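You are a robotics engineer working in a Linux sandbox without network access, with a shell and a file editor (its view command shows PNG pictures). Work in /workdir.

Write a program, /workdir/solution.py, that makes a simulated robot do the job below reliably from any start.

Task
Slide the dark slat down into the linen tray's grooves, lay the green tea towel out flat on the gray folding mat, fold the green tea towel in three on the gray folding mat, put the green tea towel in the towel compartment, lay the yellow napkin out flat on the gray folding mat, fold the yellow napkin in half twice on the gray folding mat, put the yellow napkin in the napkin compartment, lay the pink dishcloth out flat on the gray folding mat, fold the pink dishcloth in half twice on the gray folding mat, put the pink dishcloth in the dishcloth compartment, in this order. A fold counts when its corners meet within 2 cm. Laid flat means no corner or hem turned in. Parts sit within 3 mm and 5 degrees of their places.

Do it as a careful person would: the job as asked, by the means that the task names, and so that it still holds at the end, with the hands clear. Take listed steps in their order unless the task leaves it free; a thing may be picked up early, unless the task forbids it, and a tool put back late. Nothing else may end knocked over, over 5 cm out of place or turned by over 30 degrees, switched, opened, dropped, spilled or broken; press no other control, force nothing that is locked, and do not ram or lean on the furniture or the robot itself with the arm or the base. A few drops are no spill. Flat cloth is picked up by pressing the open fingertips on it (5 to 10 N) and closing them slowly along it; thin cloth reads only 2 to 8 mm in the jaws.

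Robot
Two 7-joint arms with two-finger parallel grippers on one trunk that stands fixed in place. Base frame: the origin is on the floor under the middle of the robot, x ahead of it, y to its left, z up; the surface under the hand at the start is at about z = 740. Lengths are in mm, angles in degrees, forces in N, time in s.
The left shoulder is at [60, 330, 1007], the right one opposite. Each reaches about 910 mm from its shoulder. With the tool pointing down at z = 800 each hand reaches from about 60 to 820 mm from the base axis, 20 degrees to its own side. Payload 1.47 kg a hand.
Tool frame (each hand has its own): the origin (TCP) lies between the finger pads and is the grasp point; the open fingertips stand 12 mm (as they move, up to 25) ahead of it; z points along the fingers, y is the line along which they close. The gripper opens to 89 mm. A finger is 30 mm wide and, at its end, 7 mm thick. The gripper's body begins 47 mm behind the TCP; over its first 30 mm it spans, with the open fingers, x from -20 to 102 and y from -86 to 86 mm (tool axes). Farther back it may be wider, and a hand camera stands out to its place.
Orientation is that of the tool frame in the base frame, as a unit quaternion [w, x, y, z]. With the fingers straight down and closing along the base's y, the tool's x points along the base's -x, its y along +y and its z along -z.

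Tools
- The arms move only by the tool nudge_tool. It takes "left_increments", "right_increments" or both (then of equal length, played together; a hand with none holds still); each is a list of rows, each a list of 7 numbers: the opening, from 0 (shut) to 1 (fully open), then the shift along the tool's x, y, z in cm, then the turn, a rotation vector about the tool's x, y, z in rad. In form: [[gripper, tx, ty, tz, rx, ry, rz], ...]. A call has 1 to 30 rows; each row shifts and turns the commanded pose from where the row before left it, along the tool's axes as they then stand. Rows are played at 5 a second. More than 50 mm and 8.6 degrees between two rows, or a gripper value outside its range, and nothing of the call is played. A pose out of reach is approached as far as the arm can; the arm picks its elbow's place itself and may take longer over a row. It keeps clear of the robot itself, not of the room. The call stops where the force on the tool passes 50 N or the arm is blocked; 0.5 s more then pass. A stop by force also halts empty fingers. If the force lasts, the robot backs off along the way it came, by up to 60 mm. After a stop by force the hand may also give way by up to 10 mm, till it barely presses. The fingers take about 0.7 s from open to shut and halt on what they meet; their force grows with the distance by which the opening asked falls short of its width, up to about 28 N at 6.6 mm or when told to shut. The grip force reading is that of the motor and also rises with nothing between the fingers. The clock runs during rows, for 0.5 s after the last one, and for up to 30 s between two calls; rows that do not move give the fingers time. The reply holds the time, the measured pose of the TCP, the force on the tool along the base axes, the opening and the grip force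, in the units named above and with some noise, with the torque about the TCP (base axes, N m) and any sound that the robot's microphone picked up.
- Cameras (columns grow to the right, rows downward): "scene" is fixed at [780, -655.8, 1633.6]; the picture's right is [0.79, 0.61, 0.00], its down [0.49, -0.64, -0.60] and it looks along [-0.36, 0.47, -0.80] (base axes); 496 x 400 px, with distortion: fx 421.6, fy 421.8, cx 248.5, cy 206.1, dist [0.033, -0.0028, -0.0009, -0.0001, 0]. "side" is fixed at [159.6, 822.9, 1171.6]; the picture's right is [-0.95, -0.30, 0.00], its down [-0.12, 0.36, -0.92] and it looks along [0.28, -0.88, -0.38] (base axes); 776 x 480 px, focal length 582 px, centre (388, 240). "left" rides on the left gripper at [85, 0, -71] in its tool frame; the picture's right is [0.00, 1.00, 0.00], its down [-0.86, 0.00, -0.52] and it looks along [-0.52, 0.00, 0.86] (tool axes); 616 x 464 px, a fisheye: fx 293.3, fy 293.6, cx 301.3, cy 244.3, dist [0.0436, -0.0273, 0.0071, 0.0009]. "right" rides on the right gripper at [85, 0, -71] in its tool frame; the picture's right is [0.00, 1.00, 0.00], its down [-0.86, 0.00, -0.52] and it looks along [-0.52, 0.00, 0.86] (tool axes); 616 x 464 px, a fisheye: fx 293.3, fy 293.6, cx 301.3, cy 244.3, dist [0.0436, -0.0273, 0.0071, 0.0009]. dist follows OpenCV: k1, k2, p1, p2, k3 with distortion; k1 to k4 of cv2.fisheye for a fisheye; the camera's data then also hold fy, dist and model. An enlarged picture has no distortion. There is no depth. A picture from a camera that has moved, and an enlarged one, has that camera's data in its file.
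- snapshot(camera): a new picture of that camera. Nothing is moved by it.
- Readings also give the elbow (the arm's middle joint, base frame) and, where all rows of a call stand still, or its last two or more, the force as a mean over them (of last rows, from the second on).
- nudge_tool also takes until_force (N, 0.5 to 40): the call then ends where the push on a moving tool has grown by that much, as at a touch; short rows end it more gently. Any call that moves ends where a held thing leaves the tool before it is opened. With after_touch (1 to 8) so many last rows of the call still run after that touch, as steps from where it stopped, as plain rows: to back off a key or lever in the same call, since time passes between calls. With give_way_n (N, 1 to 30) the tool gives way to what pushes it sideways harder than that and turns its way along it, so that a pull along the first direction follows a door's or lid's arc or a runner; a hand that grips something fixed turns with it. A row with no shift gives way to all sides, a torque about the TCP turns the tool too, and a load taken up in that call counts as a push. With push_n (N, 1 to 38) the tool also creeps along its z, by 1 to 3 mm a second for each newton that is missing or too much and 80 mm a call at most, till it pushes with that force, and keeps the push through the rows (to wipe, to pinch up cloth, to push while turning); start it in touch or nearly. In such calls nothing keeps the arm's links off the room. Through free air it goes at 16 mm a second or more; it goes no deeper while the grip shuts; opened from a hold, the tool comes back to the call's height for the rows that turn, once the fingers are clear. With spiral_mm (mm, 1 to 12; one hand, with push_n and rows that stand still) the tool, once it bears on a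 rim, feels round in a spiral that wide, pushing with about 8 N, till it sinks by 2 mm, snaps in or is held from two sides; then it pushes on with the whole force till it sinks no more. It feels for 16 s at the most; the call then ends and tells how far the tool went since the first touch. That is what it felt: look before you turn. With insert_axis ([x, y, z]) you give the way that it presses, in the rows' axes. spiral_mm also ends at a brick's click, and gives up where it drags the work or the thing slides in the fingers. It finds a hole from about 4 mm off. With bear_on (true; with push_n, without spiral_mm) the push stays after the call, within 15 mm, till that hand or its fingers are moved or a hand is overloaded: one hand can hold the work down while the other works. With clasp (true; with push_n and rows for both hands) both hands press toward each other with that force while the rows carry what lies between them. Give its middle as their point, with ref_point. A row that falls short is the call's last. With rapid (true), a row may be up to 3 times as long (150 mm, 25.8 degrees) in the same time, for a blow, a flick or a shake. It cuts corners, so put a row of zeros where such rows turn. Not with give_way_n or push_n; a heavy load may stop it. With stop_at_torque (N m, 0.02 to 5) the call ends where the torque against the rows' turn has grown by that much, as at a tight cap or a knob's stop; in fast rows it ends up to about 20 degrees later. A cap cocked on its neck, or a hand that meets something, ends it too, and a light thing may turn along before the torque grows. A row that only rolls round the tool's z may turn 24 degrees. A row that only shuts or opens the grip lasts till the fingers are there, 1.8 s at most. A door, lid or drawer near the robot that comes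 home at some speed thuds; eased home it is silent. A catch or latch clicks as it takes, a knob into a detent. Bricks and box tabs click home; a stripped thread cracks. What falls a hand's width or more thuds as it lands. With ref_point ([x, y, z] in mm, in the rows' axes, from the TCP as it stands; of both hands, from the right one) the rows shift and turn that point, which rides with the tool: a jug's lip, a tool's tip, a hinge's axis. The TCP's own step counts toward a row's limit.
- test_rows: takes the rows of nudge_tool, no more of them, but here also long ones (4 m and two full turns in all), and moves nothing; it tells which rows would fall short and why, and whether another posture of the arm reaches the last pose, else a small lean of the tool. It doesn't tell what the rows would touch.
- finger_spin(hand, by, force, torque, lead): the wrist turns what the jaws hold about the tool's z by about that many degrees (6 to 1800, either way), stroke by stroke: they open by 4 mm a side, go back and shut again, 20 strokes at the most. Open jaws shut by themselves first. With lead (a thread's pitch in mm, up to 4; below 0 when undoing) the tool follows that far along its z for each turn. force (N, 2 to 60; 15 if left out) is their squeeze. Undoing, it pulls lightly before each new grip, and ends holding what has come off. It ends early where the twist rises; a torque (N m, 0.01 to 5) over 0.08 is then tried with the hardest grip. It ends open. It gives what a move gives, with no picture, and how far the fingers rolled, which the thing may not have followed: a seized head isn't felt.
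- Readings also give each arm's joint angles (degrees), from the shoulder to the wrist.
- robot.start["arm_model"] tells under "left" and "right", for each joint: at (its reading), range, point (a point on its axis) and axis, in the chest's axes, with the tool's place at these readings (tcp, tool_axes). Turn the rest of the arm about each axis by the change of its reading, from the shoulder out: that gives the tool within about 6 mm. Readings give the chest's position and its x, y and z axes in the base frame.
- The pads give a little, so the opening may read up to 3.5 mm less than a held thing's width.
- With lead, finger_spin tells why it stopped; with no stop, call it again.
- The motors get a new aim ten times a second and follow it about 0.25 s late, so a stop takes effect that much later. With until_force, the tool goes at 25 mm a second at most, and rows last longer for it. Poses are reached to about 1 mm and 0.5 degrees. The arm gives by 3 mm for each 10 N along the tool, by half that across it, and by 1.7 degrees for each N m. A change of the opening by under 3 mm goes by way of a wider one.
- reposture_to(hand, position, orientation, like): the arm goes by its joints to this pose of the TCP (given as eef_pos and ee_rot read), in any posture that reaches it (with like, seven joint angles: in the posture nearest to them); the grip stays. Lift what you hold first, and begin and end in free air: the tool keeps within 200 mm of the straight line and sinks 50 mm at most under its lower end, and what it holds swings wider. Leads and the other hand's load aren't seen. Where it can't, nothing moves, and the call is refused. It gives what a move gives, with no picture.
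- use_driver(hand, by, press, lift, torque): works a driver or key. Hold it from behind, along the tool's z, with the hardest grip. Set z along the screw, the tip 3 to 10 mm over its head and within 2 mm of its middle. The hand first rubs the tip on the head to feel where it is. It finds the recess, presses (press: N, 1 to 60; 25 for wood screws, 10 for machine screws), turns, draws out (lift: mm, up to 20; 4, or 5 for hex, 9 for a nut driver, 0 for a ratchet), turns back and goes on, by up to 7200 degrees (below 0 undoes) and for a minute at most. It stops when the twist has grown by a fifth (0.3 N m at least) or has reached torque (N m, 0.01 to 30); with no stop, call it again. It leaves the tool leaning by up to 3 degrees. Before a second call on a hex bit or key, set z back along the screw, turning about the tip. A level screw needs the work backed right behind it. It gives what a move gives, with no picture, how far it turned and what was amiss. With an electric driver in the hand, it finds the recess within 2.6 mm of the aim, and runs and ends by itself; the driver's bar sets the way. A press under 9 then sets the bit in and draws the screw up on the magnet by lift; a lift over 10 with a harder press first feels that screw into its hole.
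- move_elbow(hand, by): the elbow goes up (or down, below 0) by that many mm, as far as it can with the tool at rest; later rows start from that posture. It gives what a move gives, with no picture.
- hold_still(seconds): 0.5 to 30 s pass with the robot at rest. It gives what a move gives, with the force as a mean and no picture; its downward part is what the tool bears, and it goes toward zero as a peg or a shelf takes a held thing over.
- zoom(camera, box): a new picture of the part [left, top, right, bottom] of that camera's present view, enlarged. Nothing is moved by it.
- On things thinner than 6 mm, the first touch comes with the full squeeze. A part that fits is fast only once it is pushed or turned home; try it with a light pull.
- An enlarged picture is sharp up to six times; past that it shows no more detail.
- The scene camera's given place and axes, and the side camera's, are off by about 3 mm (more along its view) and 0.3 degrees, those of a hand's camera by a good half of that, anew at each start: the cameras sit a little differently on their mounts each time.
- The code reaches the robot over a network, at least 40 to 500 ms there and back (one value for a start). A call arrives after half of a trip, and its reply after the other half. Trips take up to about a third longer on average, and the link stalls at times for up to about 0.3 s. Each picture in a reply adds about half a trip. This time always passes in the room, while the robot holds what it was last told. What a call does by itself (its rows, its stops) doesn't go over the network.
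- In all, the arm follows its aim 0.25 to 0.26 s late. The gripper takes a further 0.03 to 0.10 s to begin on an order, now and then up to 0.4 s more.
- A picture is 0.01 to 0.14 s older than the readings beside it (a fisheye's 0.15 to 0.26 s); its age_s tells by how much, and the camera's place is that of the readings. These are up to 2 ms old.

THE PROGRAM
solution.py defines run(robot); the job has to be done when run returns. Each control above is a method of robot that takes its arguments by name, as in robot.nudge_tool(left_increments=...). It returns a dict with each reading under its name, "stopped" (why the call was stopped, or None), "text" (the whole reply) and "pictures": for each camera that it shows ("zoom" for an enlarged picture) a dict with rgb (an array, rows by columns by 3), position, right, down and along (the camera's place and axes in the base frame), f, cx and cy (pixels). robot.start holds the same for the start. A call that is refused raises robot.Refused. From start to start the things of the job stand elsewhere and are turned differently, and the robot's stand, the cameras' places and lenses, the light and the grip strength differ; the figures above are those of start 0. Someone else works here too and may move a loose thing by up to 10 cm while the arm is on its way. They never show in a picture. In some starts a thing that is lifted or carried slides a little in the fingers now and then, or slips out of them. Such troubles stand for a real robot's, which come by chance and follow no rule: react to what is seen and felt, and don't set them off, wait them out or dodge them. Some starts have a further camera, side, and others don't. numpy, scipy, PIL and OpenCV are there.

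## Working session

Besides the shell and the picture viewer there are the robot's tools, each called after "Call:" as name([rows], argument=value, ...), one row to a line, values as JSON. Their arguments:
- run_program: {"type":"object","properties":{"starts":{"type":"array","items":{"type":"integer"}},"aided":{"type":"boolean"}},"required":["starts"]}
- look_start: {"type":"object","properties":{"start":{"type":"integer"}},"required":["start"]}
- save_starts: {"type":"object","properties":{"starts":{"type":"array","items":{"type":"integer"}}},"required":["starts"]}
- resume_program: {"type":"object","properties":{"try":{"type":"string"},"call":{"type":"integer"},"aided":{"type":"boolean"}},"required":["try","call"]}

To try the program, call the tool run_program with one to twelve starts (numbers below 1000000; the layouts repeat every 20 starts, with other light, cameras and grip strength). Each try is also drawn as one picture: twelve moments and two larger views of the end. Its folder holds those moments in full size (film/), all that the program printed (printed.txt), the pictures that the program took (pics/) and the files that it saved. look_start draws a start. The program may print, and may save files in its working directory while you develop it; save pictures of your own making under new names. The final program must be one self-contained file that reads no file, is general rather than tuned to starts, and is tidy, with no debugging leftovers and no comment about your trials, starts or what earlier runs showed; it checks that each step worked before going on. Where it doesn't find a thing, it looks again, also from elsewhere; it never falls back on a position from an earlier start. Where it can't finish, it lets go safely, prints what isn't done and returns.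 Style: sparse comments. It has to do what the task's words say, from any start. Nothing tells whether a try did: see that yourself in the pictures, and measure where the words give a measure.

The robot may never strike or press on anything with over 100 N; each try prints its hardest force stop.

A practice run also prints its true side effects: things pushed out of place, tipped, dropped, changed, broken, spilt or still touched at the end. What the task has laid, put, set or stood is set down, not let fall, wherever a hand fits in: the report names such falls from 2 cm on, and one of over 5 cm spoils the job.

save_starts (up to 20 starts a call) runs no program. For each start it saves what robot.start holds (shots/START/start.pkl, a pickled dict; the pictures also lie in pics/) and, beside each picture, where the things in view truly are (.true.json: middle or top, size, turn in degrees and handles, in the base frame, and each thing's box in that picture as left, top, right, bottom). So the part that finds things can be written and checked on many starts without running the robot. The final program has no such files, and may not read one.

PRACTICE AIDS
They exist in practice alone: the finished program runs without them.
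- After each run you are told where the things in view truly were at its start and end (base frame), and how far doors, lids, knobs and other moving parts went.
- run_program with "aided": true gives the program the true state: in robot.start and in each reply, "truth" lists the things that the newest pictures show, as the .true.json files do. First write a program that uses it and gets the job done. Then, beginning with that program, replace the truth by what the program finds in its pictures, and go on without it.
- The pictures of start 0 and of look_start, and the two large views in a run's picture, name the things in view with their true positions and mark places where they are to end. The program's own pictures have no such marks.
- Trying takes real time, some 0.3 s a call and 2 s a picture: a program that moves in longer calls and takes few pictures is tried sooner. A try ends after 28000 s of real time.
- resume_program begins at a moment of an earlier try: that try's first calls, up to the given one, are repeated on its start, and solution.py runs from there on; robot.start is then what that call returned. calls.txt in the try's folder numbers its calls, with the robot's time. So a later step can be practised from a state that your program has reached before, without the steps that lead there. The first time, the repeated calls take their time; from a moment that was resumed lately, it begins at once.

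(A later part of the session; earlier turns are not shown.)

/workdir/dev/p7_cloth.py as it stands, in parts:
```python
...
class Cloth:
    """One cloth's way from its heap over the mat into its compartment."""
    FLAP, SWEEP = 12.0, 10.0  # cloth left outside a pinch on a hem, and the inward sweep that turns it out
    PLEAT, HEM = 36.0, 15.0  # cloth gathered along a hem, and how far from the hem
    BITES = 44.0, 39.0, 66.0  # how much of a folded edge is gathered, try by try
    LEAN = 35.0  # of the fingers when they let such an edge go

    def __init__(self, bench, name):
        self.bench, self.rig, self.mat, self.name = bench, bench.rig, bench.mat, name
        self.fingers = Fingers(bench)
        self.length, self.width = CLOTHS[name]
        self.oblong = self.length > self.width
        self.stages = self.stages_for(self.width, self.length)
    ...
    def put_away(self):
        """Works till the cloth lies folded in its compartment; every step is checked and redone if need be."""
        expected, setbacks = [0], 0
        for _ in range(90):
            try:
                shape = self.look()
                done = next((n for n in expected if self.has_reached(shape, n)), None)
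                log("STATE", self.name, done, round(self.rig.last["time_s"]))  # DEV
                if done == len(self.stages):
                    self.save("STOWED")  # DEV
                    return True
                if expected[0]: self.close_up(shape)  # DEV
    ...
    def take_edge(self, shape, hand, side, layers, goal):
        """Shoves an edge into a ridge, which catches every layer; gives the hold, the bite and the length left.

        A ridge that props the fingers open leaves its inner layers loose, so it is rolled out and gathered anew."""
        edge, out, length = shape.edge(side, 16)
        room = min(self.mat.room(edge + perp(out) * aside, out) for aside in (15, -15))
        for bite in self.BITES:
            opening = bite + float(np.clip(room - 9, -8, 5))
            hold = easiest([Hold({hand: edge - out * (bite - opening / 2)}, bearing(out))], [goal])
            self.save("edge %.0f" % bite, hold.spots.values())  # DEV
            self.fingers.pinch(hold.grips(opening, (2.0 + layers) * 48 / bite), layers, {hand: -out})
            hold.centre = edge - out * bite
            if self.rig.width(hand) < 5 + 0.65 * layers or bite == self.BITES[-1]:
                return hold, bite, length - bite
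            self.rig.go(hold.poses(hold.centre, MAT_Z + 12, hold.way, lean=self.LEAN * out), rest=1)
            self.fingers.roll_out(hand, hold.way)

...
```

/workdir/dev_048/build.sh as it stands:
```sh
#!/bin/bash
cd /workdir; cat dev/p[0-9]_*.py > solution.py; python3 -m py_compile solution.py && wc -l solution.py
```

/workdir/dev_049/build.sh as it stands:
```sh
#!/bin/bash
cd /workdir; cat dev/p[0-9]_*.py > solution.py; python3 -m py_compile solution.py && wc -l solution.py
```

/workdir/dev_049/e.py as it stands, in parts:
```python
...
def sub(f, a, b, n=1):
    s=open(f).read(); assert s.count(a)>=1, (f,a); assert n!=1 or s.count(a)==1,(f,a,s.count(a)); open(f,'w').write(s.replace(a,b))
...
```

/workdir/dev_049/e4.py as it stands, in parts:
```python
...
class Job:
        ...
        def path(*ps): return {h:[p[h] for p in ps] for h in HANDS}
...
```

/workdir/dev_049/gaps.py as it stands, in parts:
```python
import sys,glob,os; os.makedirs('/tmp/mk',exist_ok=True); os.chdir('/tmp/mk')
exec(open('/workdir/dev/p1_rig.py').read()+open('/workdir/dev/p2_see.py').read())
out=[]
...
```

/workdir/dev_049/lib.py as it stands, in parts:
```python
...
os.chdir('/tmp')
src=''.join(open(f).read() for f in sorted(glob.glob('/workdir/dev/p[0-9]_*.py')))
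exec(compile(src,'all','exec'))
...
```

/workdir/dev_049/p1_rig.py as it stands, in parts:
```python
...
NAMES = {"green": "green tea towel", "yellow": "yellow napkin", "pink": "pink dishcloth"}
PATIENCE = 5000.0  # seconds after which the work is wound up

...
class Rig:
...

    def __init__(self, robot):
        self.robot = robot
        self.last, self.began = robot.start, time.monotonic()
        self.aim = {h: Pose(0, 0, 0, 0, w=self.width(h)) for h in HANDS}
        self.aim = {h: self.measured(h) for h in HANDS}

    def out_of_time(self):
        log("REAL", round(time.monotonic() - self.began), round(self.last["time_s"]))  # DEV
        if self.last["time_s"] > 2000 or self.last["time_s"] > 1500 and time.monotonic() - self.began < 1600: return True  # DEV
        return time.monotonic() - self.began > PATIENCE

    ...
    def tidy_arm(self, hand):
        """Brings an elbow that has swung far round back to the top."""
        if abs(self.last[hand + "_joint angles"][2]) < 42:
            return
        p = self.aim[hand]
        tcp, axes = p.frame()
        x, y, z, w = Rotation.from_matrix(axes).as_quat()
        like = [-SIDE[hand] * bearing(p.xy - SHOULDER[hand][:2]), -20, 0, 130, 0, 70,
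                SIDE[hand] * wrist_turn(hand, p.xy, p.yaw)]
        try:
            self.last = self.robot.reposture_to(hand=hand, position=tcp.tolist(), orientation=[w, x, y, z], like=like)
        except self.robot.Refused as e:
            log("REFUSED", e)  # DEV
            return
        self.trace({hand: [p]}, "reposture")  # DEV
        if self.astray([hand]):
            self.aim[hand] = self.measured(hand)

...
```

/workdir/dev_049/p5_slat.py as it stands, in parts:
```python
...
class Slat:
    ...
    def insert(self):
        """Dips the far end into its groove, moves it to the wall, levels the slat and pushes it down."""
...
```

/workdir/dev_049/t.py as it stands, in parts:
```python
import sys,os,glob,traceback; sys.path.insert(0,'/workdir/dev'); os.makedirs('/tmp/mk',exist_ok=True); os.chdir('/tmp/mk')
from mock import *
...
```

View /tmp/o.png

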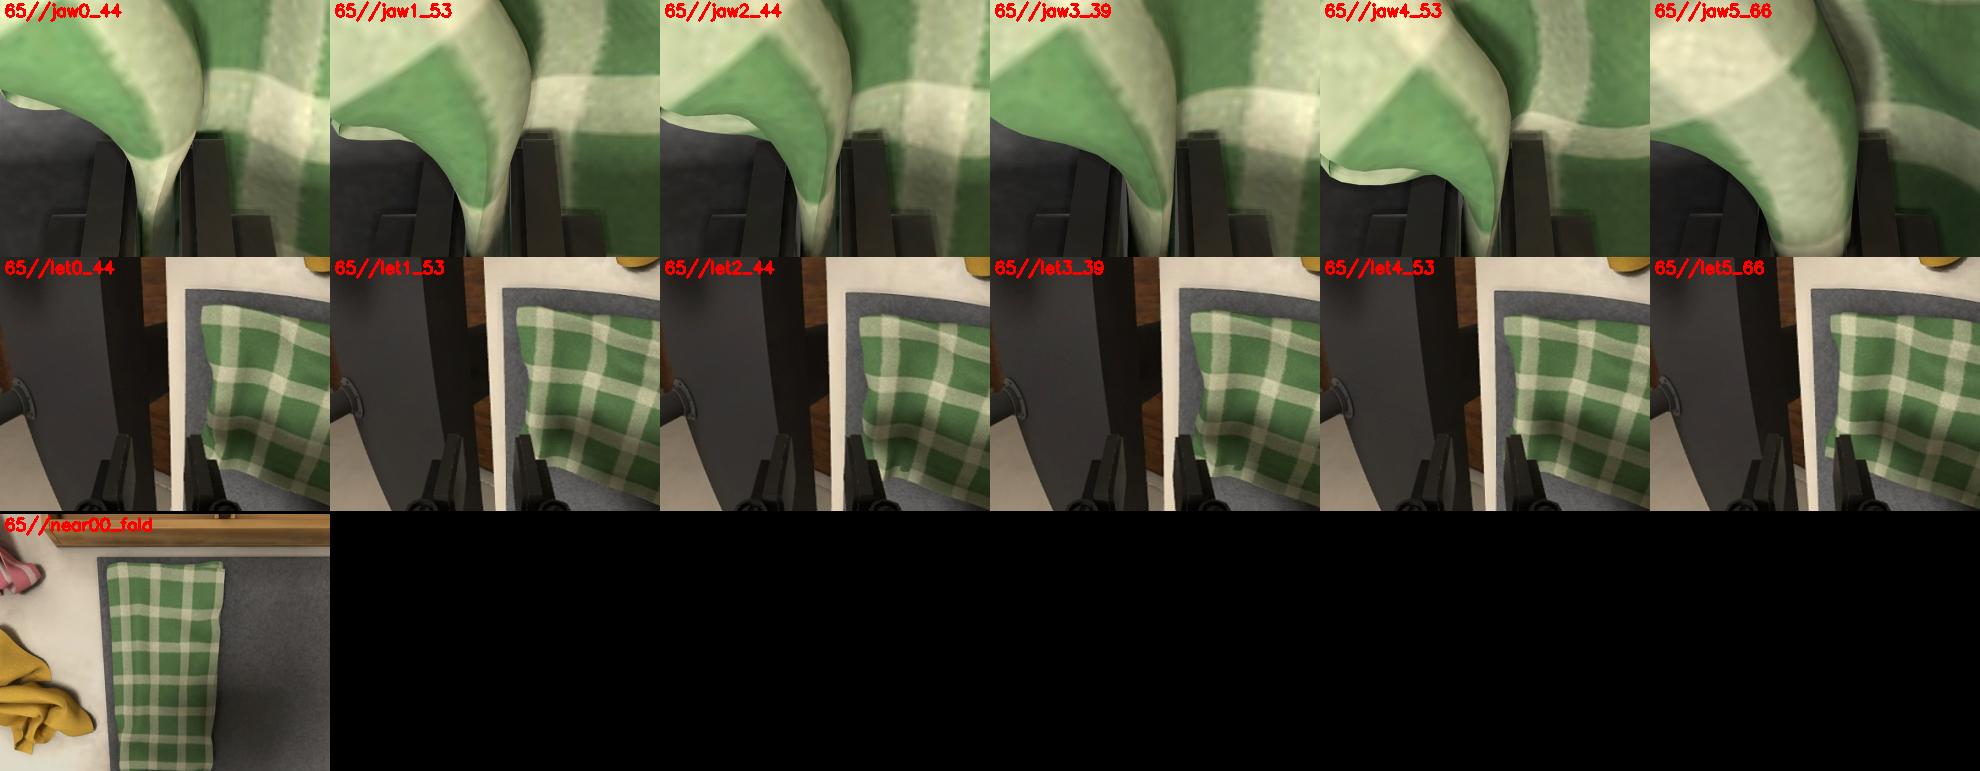

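```bash
cd /workdir/dev; grep -h "STOP" ../runs/049_start*/log.txt | grep -v "grown\|touch" | sed 's/.*STOP//' | cut -c1-200 | sed 's/[0-9.]\+/N/g' | sort | uniq -c | sort -rn | head -6; cat > /tmp/ed3.py <<'EOF'
import sys; sys.path.insert(0,'/workdir/dev')
from e import *
f='p7_cloth.py'
sub(f,"BITES = 44.0, 39.0, 66.0  # how much of a folded edge is gathered, try by try","BITES = 45.0, 49.0, 43.0, 54.0, 47.0  # how much of a folded edge is gathered, try by try")
sub(f,"""        for bite in self.BITES:
""","""        bites = [bite + 7 * (layers > 3) for bite in self.BITES]
        for bite in bites:
""")
sub(f,"or bite == self.BITES[-1]:","or bite == bites[-1]:")
sub(f,"for _ in range(90):","for _ in range(200):")
f='p1_rig.py'
sub(f,"PATIENCE = 5000.0","PATIENCE = 7900.0")
sub(f,"""        if self.last["time_s"] > 2000 or self.last["time_s"] > 1500 and time.monotonic() - self.began < 1600: return True  # DEV
""","")
EOF
python3 /tmp/ed3.py; grep -n "width" mock.py | head -5; cd ..; (python3 dev/t.py 0 2 & python3 dev/t.py 2 4 & python3 dev/t.py 7 9; wait) 2>&1 | grep -v done | cut -c1-200; bash dev/build.sh; rm -rf dev_051; cp -r dev dev_051
```

```text
     79  stopped in row N (left hand): the force on the tool changed by as much as was asked; the commanded pose now lies on the row's line, as far along as the tool got // left joints allow a turn about the 
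     41  stopped in row N (right hand): the force on the tool changed by as much as was asked; the commanded pose now lies on the row's line, as far along as the tool got // left joints allow a turn about the
     29  reposture // 
     21  stopped in row N (right hand): the force on the tool changed by as much as was asked; the commanded pose now lies on the row's line, as far along as the tool got // right joints allow a turn about th
      6  stopped in row N (left hand): the force on the tool changed by as much as was asked; the commanded pose now lies on the row's line, as far along as the tool got // left joints allow a turn about the
      4  stopped in row N (right hand): the force on the tool changed by as much as was asked; the commanded pose now lies on the row's line, as far along as the tool got // left joints allow a turn about th
24:            x,y,z,w=R.from_matrix(s.r[h]).as_quat();o[h+'_eef_pos']=s.p[h].tolist();o[h+'_ee_rot']=[w,x,y,z];o[h+'_width']=max(s.w[h],4.)
== 0 green 166 6 7 ['drag', 'drag', '2.2 0 hem', 'crease', 'crease', 'edge 45', 'STOWED']
== 1 yellow 187 8 9 ['drag', '0.7 180 hem', '2.0 0 hem', 'crease', 'crease', 'edge 45', 'iron', 'edge 52', 'STOWED']
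== 2 pink 193 8 9 ['drag', '2.0 0 hem', '2.0 0 hem', 'crease', 'crease', 'edge 45', 'iron', 'edge 52', 'STOWED']
== 3 green 167 6 7 ['drag', '0.5 0 diag', '2.2 0 hem', '2.1 180 hem', 'crease', 'edge 45', 'STOWED']
== 7 yellow 253 11 12 ['drag', '0.7 180 hem', '0.6 180 hem', 'drag', 'drag', '2.0 0 hem', 'crease', 'crease', 'edge 45', 'iron', 'edge 52', 'STOWED']
== 8 pink 266 11 12 ['drag', '2.0 0 hem', 'drag', 'drag', 'drag', '2.0 0 hem', '2.2 0 hem', 'crease', 'edge 45', 'iron', 'edge 52', 'STOWED']
1818 solution.py
```

```bash
cd /workdir; sed 's/^src=\(.*\)$/src=\1.replace("< 5 + 0.65 * layers","< 0")/' dev/t.py > dev/t_retry.py; (python3 dev/t_retry.py 0 1 & python3 dev/t_retry.py 1 2 & python3 dev/t_retry.py 2 3; wait) 2>&1 | grep -v done | cut -c1-260
```

```text
== 0 green 207 6 7 ['drag', 'drag', '2.2 0 hem', 'crease', 'crease', 'edge 45', 'edge 49', 'edge 43', 'edge 54', 'edge 47', 'STOWED']
== 2 pink 276 8 9 ['drag', '2.0 0 hem', '2.0 0 hem', 'crease', 'crease', 'edge 45', 'edge 49', 'edge 43', 'edge 54', 'edge 47', 'iron', 'edge 52', 'edge 56', 'edge 50', 'edge 61', 'edge 54', 'STOWED']
== 1 yellow 270 8 9 ['drag', '0.7 180 hem', '2.0 0 hem', 'crease', 'crease', 'edge 45', 'edge 49', 'edge 43', 'edge 54', 'edge 47', 'iron', 'edge 52', 'edge 56', 'edge 50', 'edge 61', 'edge 54', 'STOWED']
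```

```bash
cd /workdir; sed -i 's/^PATIENCE = 7900.0/PATIENCE = 7800.0/' dev/p1_rig.py; cat > dev/final.py <<'EOF'
import glob,re,ast,builtins,sys
src=''.join(open(f).read() for f in sorted(glob.glob('/workdir/dev/p[0-9]_*.py')))
src=''.join(l for l in src.splitlines(True) if not l.rstrip().endswith('# DEV'))
src=re.sub(r'^PATIENCE = [\d.]+','PATIENCE = 26000.0',src,flags=re.M)
src=re.sub(r'\n{4,}','\n\n\n',src).rstrip('\n')+'\n'
src=re.sub(r'\n\n\n(    )',r'\n\n\1',src)
src=src.replace("except self.robot.Refused as e:","except self.robot.Refused:")
t=ast.parse(src)
stored={n.id for n in ast.walk(t) if isinstance(n,ast.Name) and not isinstance(n.ctx,ast.Load)}|{n.arg for n in ast.walk(t) if isinstance(n,ast.arg)}|{n.name for n in ast.walk(t) if isinstance(n,(ast.FunctionDef,ast.ClassDef,ast.ExceptHandler))}|{(n.asname or n.name) for n in ast.walk(t) if isinstance(n,ast.alias)}
loaded={n.id for n in ast.walk(t) if isinstance(n,ast.Name) and isinstance(n.ctx,ast.Load)}
attrs={n.attr for n in ast.walk(t) if isinstance(n,ast.Attribute) and isinstance(n.ctx,ast.Load)}
print('undefined',loaded-stored-set(dir(builtins)))
print('unused',stored-loaded-attrs-{None,'_','run','__init__'})
for f in ast.walk(t):
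    if isinstance(f,ast.FunctionDef):
        s={n.id for n in ast.walk(f) if isinstance(n,ast.Name) and isinstance(n.ctx,ast.Store)}|{a.arg for a in f.args.args}
        u=s-{n.id for n in ast.walk(f) if isinstance(n,ast.Name) and isinstance(n.ctx,ast.Load)}-{'_','self'}
        if u: print('unused in',f.name,u)
open(sys.argv[1],'w').write(src); print(len(src.splitlines()),'lines; longest',max(map(len,src.splitlines())))
EOF
python3 dev/final.py /tmp/final.py; bash dev/build.sh; grep -n "^PATIENCE" solution.py
```

```text
undefined set()
unused {'grid'}
unused in patches {'count'}
1756 lines; longest 123
1818 solution.py
27:PATIENCE = 7800.0  # seconds after which the work is wound up
```

Call:
run_program(starts=[71,72,73,74,75,76,77,78,79,80])

```text
start 71: the program ran to its end; ended at 1891 s after 938 calls; force stops 0; side effects: none; picture: runs/051_start71/film.png
truly, at the start (base frame, mm): dark slat middle [491.0, -431.0, 773.0], turned -7.0 degrees; green tea towel middle [374.0, -418.0, 758.0]; gray folding mat top [401.0, -70.0, 743.0], turned -90.0 degrees; towel compartment top [652.0, -314.0, 746.0], turned -90.0 degrees; yellow napkin middle [387.0, 293.0, 759.0]; napkin compartment top [652.0, -53.0, 746.0], turned -90.0 degrees; pink dishcloth middle [540.0, 346.0, 756.0]; dishcloth compartment top [652.0, 131.0, 746.0], turned -90.0 degrees; linen tray middle [652.0, -130.0, 761.0], turned -90.0 degrees; slat stand middle [491.0, -431.0, 751.0], turned -7.0 degrees
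truly, at the end (base frame, mm): dark slat middle [652.0, 40.0, 771.0], turned 90.0 degrees; green tea towel middle [653.0, -295.0, 751.0]; gray folding mat top [401.0, -70.0, 743.0], turned -90.0 degrees; towel compartment top [652.0, -314.0, 746.0], turned -90.0 degrees; yellow napkin middle [654.0, -51.0, 753.0]; napkin compartment top [652.0, -53.0, 746.0], turned -90.0 degrees; pink dishcloth middle [407.0, -16.0, 745.0]; dishcloth compartment top [652.0, 131.0, 746.0], turned -90.0 degrees; slat stand middle [492.0, -431.0, 751.0], turned -7.0 degrees; linen tray middle [652.0, -130.0, 761.0], turned -90.0 degrees
44 done  the grooves
365 done en tea towel
The yellow napkin: stopped in row 13 (left hand): the held thing left the tool; the commanded pose is now the measured one
897 done ellow napkin
Not done: folding and putting away the pink dishcloth
Not done: the last look at the tray

start 72: the program ran to its end; ended at 1861 s after 941 calls; force stops 0; side effects: none; picture: runs/051_start72/film.png
truly, at the start (base frame, mm): dark slat middle [480.0, -465.0, 773.0], turned -20.0 degrees; green tea towel middle [374.0, -418.0, 758.0]; gray folding mat top [401.0, -70.0, 743.0], turned -90.0 degrees; towel compartment top [652.0, -314.0, 746.0], turned -90.0 degrees; yellow napkin middle [387.0, 293.0, 759.0]; napkin compartment top [652.0, -53.0, 746.0], turned -90.0 degrees; pink dishcloth middle [540.0, 346.0, 756.0]; dishcloth compartment top [652.0, 131.0, 746.0], turned -90.0 degrees; linen tray middle [652.0, -130.0, 761.0], turned -90.0 degrees; slat stand middle [480.0, -465.0, 751.0], turned -20.0 degrees
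truly, at the end (base frame, mm): dark slat middle [651.0, 39.0, 771.0], turned -90.0 degrees; green tea towel middle [656.0, -306.0, 750.0]; gray folding mat top [401.0, -70.0, 743.0], turned -90.0 degrees; towel compartment top [652.0, -314.0, 746.0], turned -90.0 degrees; yellow napkin middle [393.0, -77.0, 747.0]; napkin compartment top [652.0, -53.0, 746.0], turned -90.0 degrees; pink dishcloth middle [541.0, 347.0, 755.0]; dishcloth compartment top [652.0, 131.0, 746.0], turned -90.0 degrees; slat stand middle [481.0, -466.0, 751.0], turned -20.0 degrees; linen tray middle [652.0, -130.0, 761.0], turned -90.0 degrees
45 done  the grooves
289 done en tea towel
The yellow napkin: the cloth slipped out
Not done: folding and putting away the yellow napkin
Not done: folding and putting away the pink dishcloth
Not done: the last look at the tray

start 73: the program ran to its end; ended at 1431 s after 743 calls; force stops 0; side effects: none; picture: runs/051_start73/film.png
truly, at the start (base frame, mm): dark slat middle [498.0, -494.0, 773.0], turned 18.0 degrees; green tea towel middle [374.0, -418.0, 758.0]; gray folding mat top [401.0, -70.0, 743.0], turned -90.0 degrees; towel compartment top [652.0, -314.0, 746.0], turned -90.0 degrees; yellow napkin middle [387.0, 293.0, 759.0]; napkin compartment top [652.0, -53.0, 746.0], turned -90.0 degrees; pink dishcloth middle [540.0, 346.0, 756.0]; dishcloth compartment top [652.0, 131.0, 746.0], turned -90.0 degrees; linen tray middle [652.0, -130.0, 761.0], turned -90.0 degrees
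truly, at the end (base frame, mm): dark slat middle [652.0, 39.0, 771.0], turned 90.0 degrees; green tea towel middle [649.0, -324.0, 750.0]; gray folding mat top [401.0, -70.0, 743.0], turned -90.0 degrees; towel compartment top [652.0, -314.0, 746.0], turned -90.0 degrees; yellow napkin middle [645.0, -58.0, 752.0]; napkin compartment top [652.0, -53.0, 746.0], turned -90.0 degrees; pink dishcloth middle [650.0, 125.0, 752.0]; dishcloth compartment top [652.0, 131.0, 746.0], turned -90.0 degrees; slat stand middle [499.0, -493.0, 751.0], turned 18.0 degrees; linen tray middle [652.0, -130.0, 761.0], turned -90.0 degrees
46 done  the grooves
387 done en tea towel
1171 done ellow napkin
1423 done nk dishcloth
1427 done  at the tray

start 74: the program ran to its end; ended at 1287 s after 613 calls; force stops 0; side effects: none; picture: runs/051_start74/film.png
truly, at the start (base frame, mm): dark slat middle [489.0, -424.0, 773.0], turned 16.0 degrees; green tea towel middle [374.0, -418.0, 758.0]; gray folding mat top [401.0, -70.0, 743.0], turned -90.0 degrees; towel compartment top [652.0, -314.0, 746.0], turned -90.0 degrees; yellow napkin middle [387.0, 293.0, 759.0]; napkin compartment top [652.0, -53.0, 746.0], turned -90.0 degrees; pink dishcloth middle [540.0, 346.0, 756.0]; dishcloth compartment top [652.0, 131.0, 746.0], turned -90.0 degrees; linen tray middle [652.0, -130.0, 761.0], turned -90.0 degrees; slat stand middle [489.0, -424.0, 751.0], turned 16.0 degrees
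truly, at the end (base frame, mm): dark slat middle [653.0, 40.0, 771.0], turned 90.0 degrees; green tea towel middle [658.0, -303.0, 751.0]; gray folding mat top [401.0, -70.0, 743.0], turned -90.0 degrees; towel compartment top [652.0, -314.0, 746.0], turned -90.0 degrees; yellow napkin middle [643.0, -62.0, 751.0]; napkin compartment top [652.0, -53.0, 746.0], turned -90.0 degrees; pink dishcloth middle [652.0, 136.0, 755.0]; dishcloth compartment top [652.0, 131.0, 746.0], turned -90.0 degrees; slat stand middle [493.0, -423.0, 751.0], turned 16.0 degrees; linen tray middle [652.0, -130.0, 761.0], turned -90.0 degrees
51 done  the grooves
490 done en tea towel
The yellow napkin: stopped in row 5 (left hand): the held thing left the tool; the commanded pose is now the measured one
966 done ellow napkin
1278 done nk dishcloth
1283 done  at the tray

start 75: the program ran to its end; ended at 817 s after 368 calls; force stops 0; side effects: none; picture: runs/051_start75/film.png
truly, at the start (base frame, mm): dark slat middle [489.0, -475.0, 773.0], turned 33.0 degrees; green tea towel middle [374.0, -418.0, 758.0]; gray folding mat top [401.0, -70.0, 743.0], turned -90.0 degrees; towel compartment top [652.0, -314.0, 746.0], turned -90.0 degrees; yellow napkin middle [387.0, 293.0, 759.0]; napkin compartment top [652.0, -53.0, 746.0], turned -90.0 degrees; pink dishcloth middle [540.0, 346.0, 756.0]; dishcloth compartment top [652.0, 131.0, 746.0], turned -90.0 degrees; linen tray middle [652.0, -130.0, 761.0], turned -90.0 degrees; slat stand middle [489.0, -475.0, 751.0], turned 33.0 degrees
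truly, at the end (base frame, mm): dark slat middle [651.0, 39.0, 771.0], turned 90.0 degrees; green tea towel middle [648.0, -314.0, 750.0]; gray folding mat top [401.0, -70.0, 743.0], turned -90.0 degrees; towel compartment top [652.0, -314.0, 746.0], turned -90.0 degrees; yellow napkin middle [658.0, -56.0, 754.0]; napkin compartment top [652.0, -53.0, 746.0], turned -90.0 degrees; pink dishcloth middle [660.0, 135.0, 754.0]; dishcloth compartment top [652.0, 131.0, 746.0], turned -90.0 degrees; slat stand middle [488.0, -476.0, 751.0], turned 33.0 degrees; linen tray middle [652.0, -130.0, 761.0], turned -90.0 degrees
59 done  the grooves
349 done en tea towel
598 done ellow napkin
807 done nk dishcloth
813 done  at the tray

start 76: the program ran to its end; ended at 2022 s after 1040 calls; force stops 1, the hardest at 50 N; side effects: none; picture: runs/051_start76/film.png
truly, at the start (base frame, mm): dark slat middle [489.0, -473.0, 773.0], turned -27.0 degrees; green tea towel middle [374.0, -418.0, 758.0]; gray folding mat top [401.0, -70.0, 743.0], turned -90.0 degrees; towel compartment top [652.0, -314.0, 746.0], turned -90.0 degrees; yellow napkin middle [387.0, 293.0, 759.0]; napkin compartment top [652.0, -53.0, 746.0], turned -90.0 degrees; pink dishcloth middle [540.0, 346.0, 756.0]; dishcloth compartment top [652.0, 131.0, 746.0], turned -90.0 degrees; linen tray middle [652.0, -130.0, 761.0], turned -90.0 degrees; slat stand middle [489.0, -473.0, 751.0], turned -27.0 degrees
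truly, at the end (base frame, mm): dark slat middle [652.0, 39.0, 771.0], turned -90.0 degrees; green tea towel middle [651.0, -317.0, 750.0]; gray folding mat top [401.0, -70.0, 743.0], turned -90.0 degrees; towel compartment top [652.0, -314.0, 746.0], turned -90.0 degrees; yellow napkin middle [652.0, -54.0, 752.0]; napkin compartment top [652.0, -53.0, 746.0], turned -90.0 degrees; pink dishcloth middle [481.0, 1.0, 751.0]; dishcloth compartment top [652.0, 131.0, 746.0], turned -90.0 degrees; slat stand middle [491.0, -474.0, 751.0], turned -28.0 degrees; linen tray middle [652.0, -130.0, 761.0], turned -90.0 degrees
47 done  the grooves
254 done en tea towel
409 done ellow napkin
The pink dishcloth: the cloth slipped out
The pink dishcloth: stopped in row 4 (right hand): the force on the tool passed its limit at 50 N (the readings are from after the stop); the commanded pose is now the measured one
The pink dishcloth: stopped in row 26 (right hand): the held thing left the tool; the commanded pose is now the measured one
Not done: folding and putting away the pink dishcloth
Not done: the last look at the tray

start 77: the program ran to its end; ended at 1828 s after 929 calls; force stops 0; side effects: none; picture: runs/051_start77/film.png
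truly, at the start (base frame, mm): dark slat middle [499.0, -447.0, 773.0], turned 1.0 degrees; green tea towel middle [374.0, -418.0, 758.0]; gray folding mat top [401.0, -70.0, 743.0], turned -90.0 degrees; towel compartment top [652.0, -314.0, 746.0], turned -90.0 degrees; yellow napkin middle [387.0, 293.0, 759.0]; napkin compartment top [652.0, -53.0, 746.0], turned -90.0 degrees; pink dishcloth middle [540.0, 346.0, 756.0]; dishcloth compartment top [652.0, 131.0, 746.0], turned -90.0 degrees; linen tray middle [652.0, -130.0, 761.0], turned -90.0 degrees; slat stand middle [499.0, -447.0, 751.0], turned 1.0 degrees
truly, at the end (base frame, mm): dark slat middle [651.0, 39.0, 771.0], turned 90.0 degrees; green tea towel middle [651.0, -311.0, 751.0]; gray folding mat top [401.0, -70.0, 743.0], turned -90.0 degrees; towel compartment top [652.0, -314.0, 746.0], turned -90.0 degrees; yellow napkin middle [380.0, 7.0, 746.0]; napkin compartment top [652.0, -53.0, 746.0], turned -90.0 degrees; pink dishcloth middle [541.0, 347.0, 755.0]; dishcloth compartment top [652.0, 131.0, 746.0], turned -90.0 degrees; slat stand middle [502.0, -447.0, 751.0], turned 1.0 degrees; linen tray middle [652.0, -130.0, 761.0], turned -90.0 degrees
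44 done  the grooves
502 done en tea towel
The yellow napkin: the cloth slipped out
The yellow napkin: the cloth slipped out
Not done: folding and putting away the yellow napkin
Not done: folding and putting away the pink dishcloth
Not done: the last look at the tray

start 78: the program ran to its end; ended at 1363 s after 683 calls; force stops 1, the hardest at 50 N; side effects: none; picture: runs/051_start78/film.png
truly, at the start (base frame, mm): dark slat middle [465.0, -496.0, 773.0], turned 4.0 degrees; green tea towel middle [374.0, -418.0, 758.0]; gray folding mat top [401.0, -70.0, 743.0], turned -90.0 degrees; towel compartment top [652.0, -314.0, 746.0], turned -90.0 degrees; yellow napkin middle [387.0, 293.0, 759.0]; napkin compartment top [652.0, -53.0, 746.0], turned -90.0 degrees; pink dishcloth middle [540.0, 346.0, 756.0]; dishcloth compartment top [652.0, 131.0, 746.0], turned -90.0 degrees; linen tray middle [652.0, -130.0, 761.0], turned -90.0 degrees
truly, at the end (base frame, mm): dark slat middle [652.0, 39.0, 771.0], turned 90.0 degrees; green tea towel middle [652.0, -310.0, 751.0]; gray folding mat top [401.0, -70.0, 743.0], turned -90.0 degrees; towel compartment top [652.0, -314.0, 746.0], turned -90.0 degrees; yellow napkin middle [649.0, -56.0, 752.0]; napkin compartment top [652.0, -53.0, 746.0], turned -90.0 degrees; pink dishcloth middle [652.0, 131.0, 752.0]; dishcloth compartment top [652.0, 131.0, 746.0], turned -90.0 degrees; slat stand middle [465.0, -496.0, 751.0], turned 4.0 degrees; linen tray middle [652.0, -130.0, 761.0], turned -90.0 degrees
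63 done  the grooves
The green tea towel: stopped in row 6 (left hand): the held thing left the tool; the commanded pose is now the measured one
544 done en tea towel
The yellow napkin: stopped in row 13 (left hand): the held thing left the tool; the commanded pose is now the measured one
1020 done ellow napkin
1355 done nk dishcloth
1360 done  at the tray

start 79: the program ran to its end; ended at 1280 s after 669 calls; force stops 1, the hardest at 50 N; side effects: none; picture: runs/051_start79/film.png
truly, at the start (base frame, mm): dark slat middle [493.0, -455.0, 773.0], turned 24.0 degrees; green tea towel middle [374.0, -418.0, 758.0]; gray folding mat top [401.0, -70.0, 743.0], turned -90.0 degrees; towel compartment top [652.0, -314.0, 746.0], turned -90.0 degrees; yellow napkin middle [387.0, 293.0, 759.0]; napkin compartment top [652.0, -53.0, 746.0], turned -90.0 degrees; pink dishcloth middle [540.0, 346.0, 756.0]; dishcloth compartment top [652.0, 131.0, 746.0], turned -90.0 degrees; linen tray middle [652.0, -130.0, 761.0], turned -90.0 degrees; slat stand middle [493.0, -455.0, 751.0], turned 24.0 degrees
truly, at the end (base frame, mm): dark slat middle [651.0, 40.0, 771.0], turned 90.0 degrees; green tea towel middle [649.0, -317.0, 750.0]; gray folding mat top [401.0, -70.0, 743.0], turned -90.0 degrees; towel compartment top [652.0, -314.0, 746.0], turned -90.0 degrees; yellow napkin middle [652.0, -48.0, 753.0]; napkin compartment top [652.0, -53.0, 746.0], turned -90.0 degrees; pink dishcloth middle [654.0, 137.0, 755.0]; dishcloth compartment top [652.0, 131.0, 746.0], turned -90.0 degrees; slat stand middle [492.0, -455.0, 751.0], turned 24.0 degrees; linen tray middle [652.0, -130.0, 761.0], turned -90.0 degrees
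41 done  the grooves
205 done en tea towel
The yellow napkin: stopped in row 3 (left hand): the force on the tool passed its limit at 50 N (the readings are from after the stop); the commanded pose is now the measured one
452 done ellow napkin
1272 done nk dishcloth
1276 done  at the tray

start 80: the program ran to its end; ended at 1410 s after 727 calls; force stops 0; side effects: none; picture: runs/051_start80/film.png
truly, at the start (base frame, mm): dark slat middle [469.0, -489.0, 773.0], turned -6.0 degrees; green tea towel middle [374.0, -418.0, 758.0]; gray folding mat top [401.0, -70.0, 743.0], turned -90.0 degrees; towel compartment top [652.0, -314.0, 746.0], turned -90.0 degrees; yellow napkin middle [387.0, 293.0, 759.0]; napkin compartment top [652.0, -53.0, 746.0], turned -90.0 degrees; pink dishcloth middle [540.0, 346.0, 756.0]; dishcloth compartment top [652.0, 131.0, 746.0], turned -90.0 degrees; linen tray middle [652.0, -130.0, 761.0], turned -90.0 degrees; slat stand middle [469.0, -489.0, 751.0], turned -6.0 degrees
truly, at the end (base frame, mm): dark slat middle [652.0, 40.0, 771.0], turned 90.0 degrees; green tea towel middle [647.0, -311.0, 751.0]; gray folding mat top [401.0, -70.0, 743.0], turned -90.0 degrees; towel compartment top [652.0, -314.0, 746.0], turned -90.0 degrees; yellow napkin middle [647.0, -54.0, 752.0]; napkin compartment top [652.0, -53.0, 746.0], turned -90.0 degrees; pink dishcloth middle [658.0, 137.0, 755.0]; dishcloth compartment top [652.0, 131.0, 746.0], turned -90.0 degrees; slat stand middle [470.0, -489.0, 751.0], turned -6.0 degrees; linen tray middle [652.0, -130.0, 761.0], turned -90.0 degrees
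47 done  the grooves
250 done en tea towel
513 done ellow napkin
The pink dishcloth: the cloth slipped out
The pink dishcloth: stopped in row 4 (left hand): the held thing left the tool; the commanded pose is now the measured one
The pink dishcloth: the cloth slipped out
1403 done nk dishcloth
1407 done  at the tray
```

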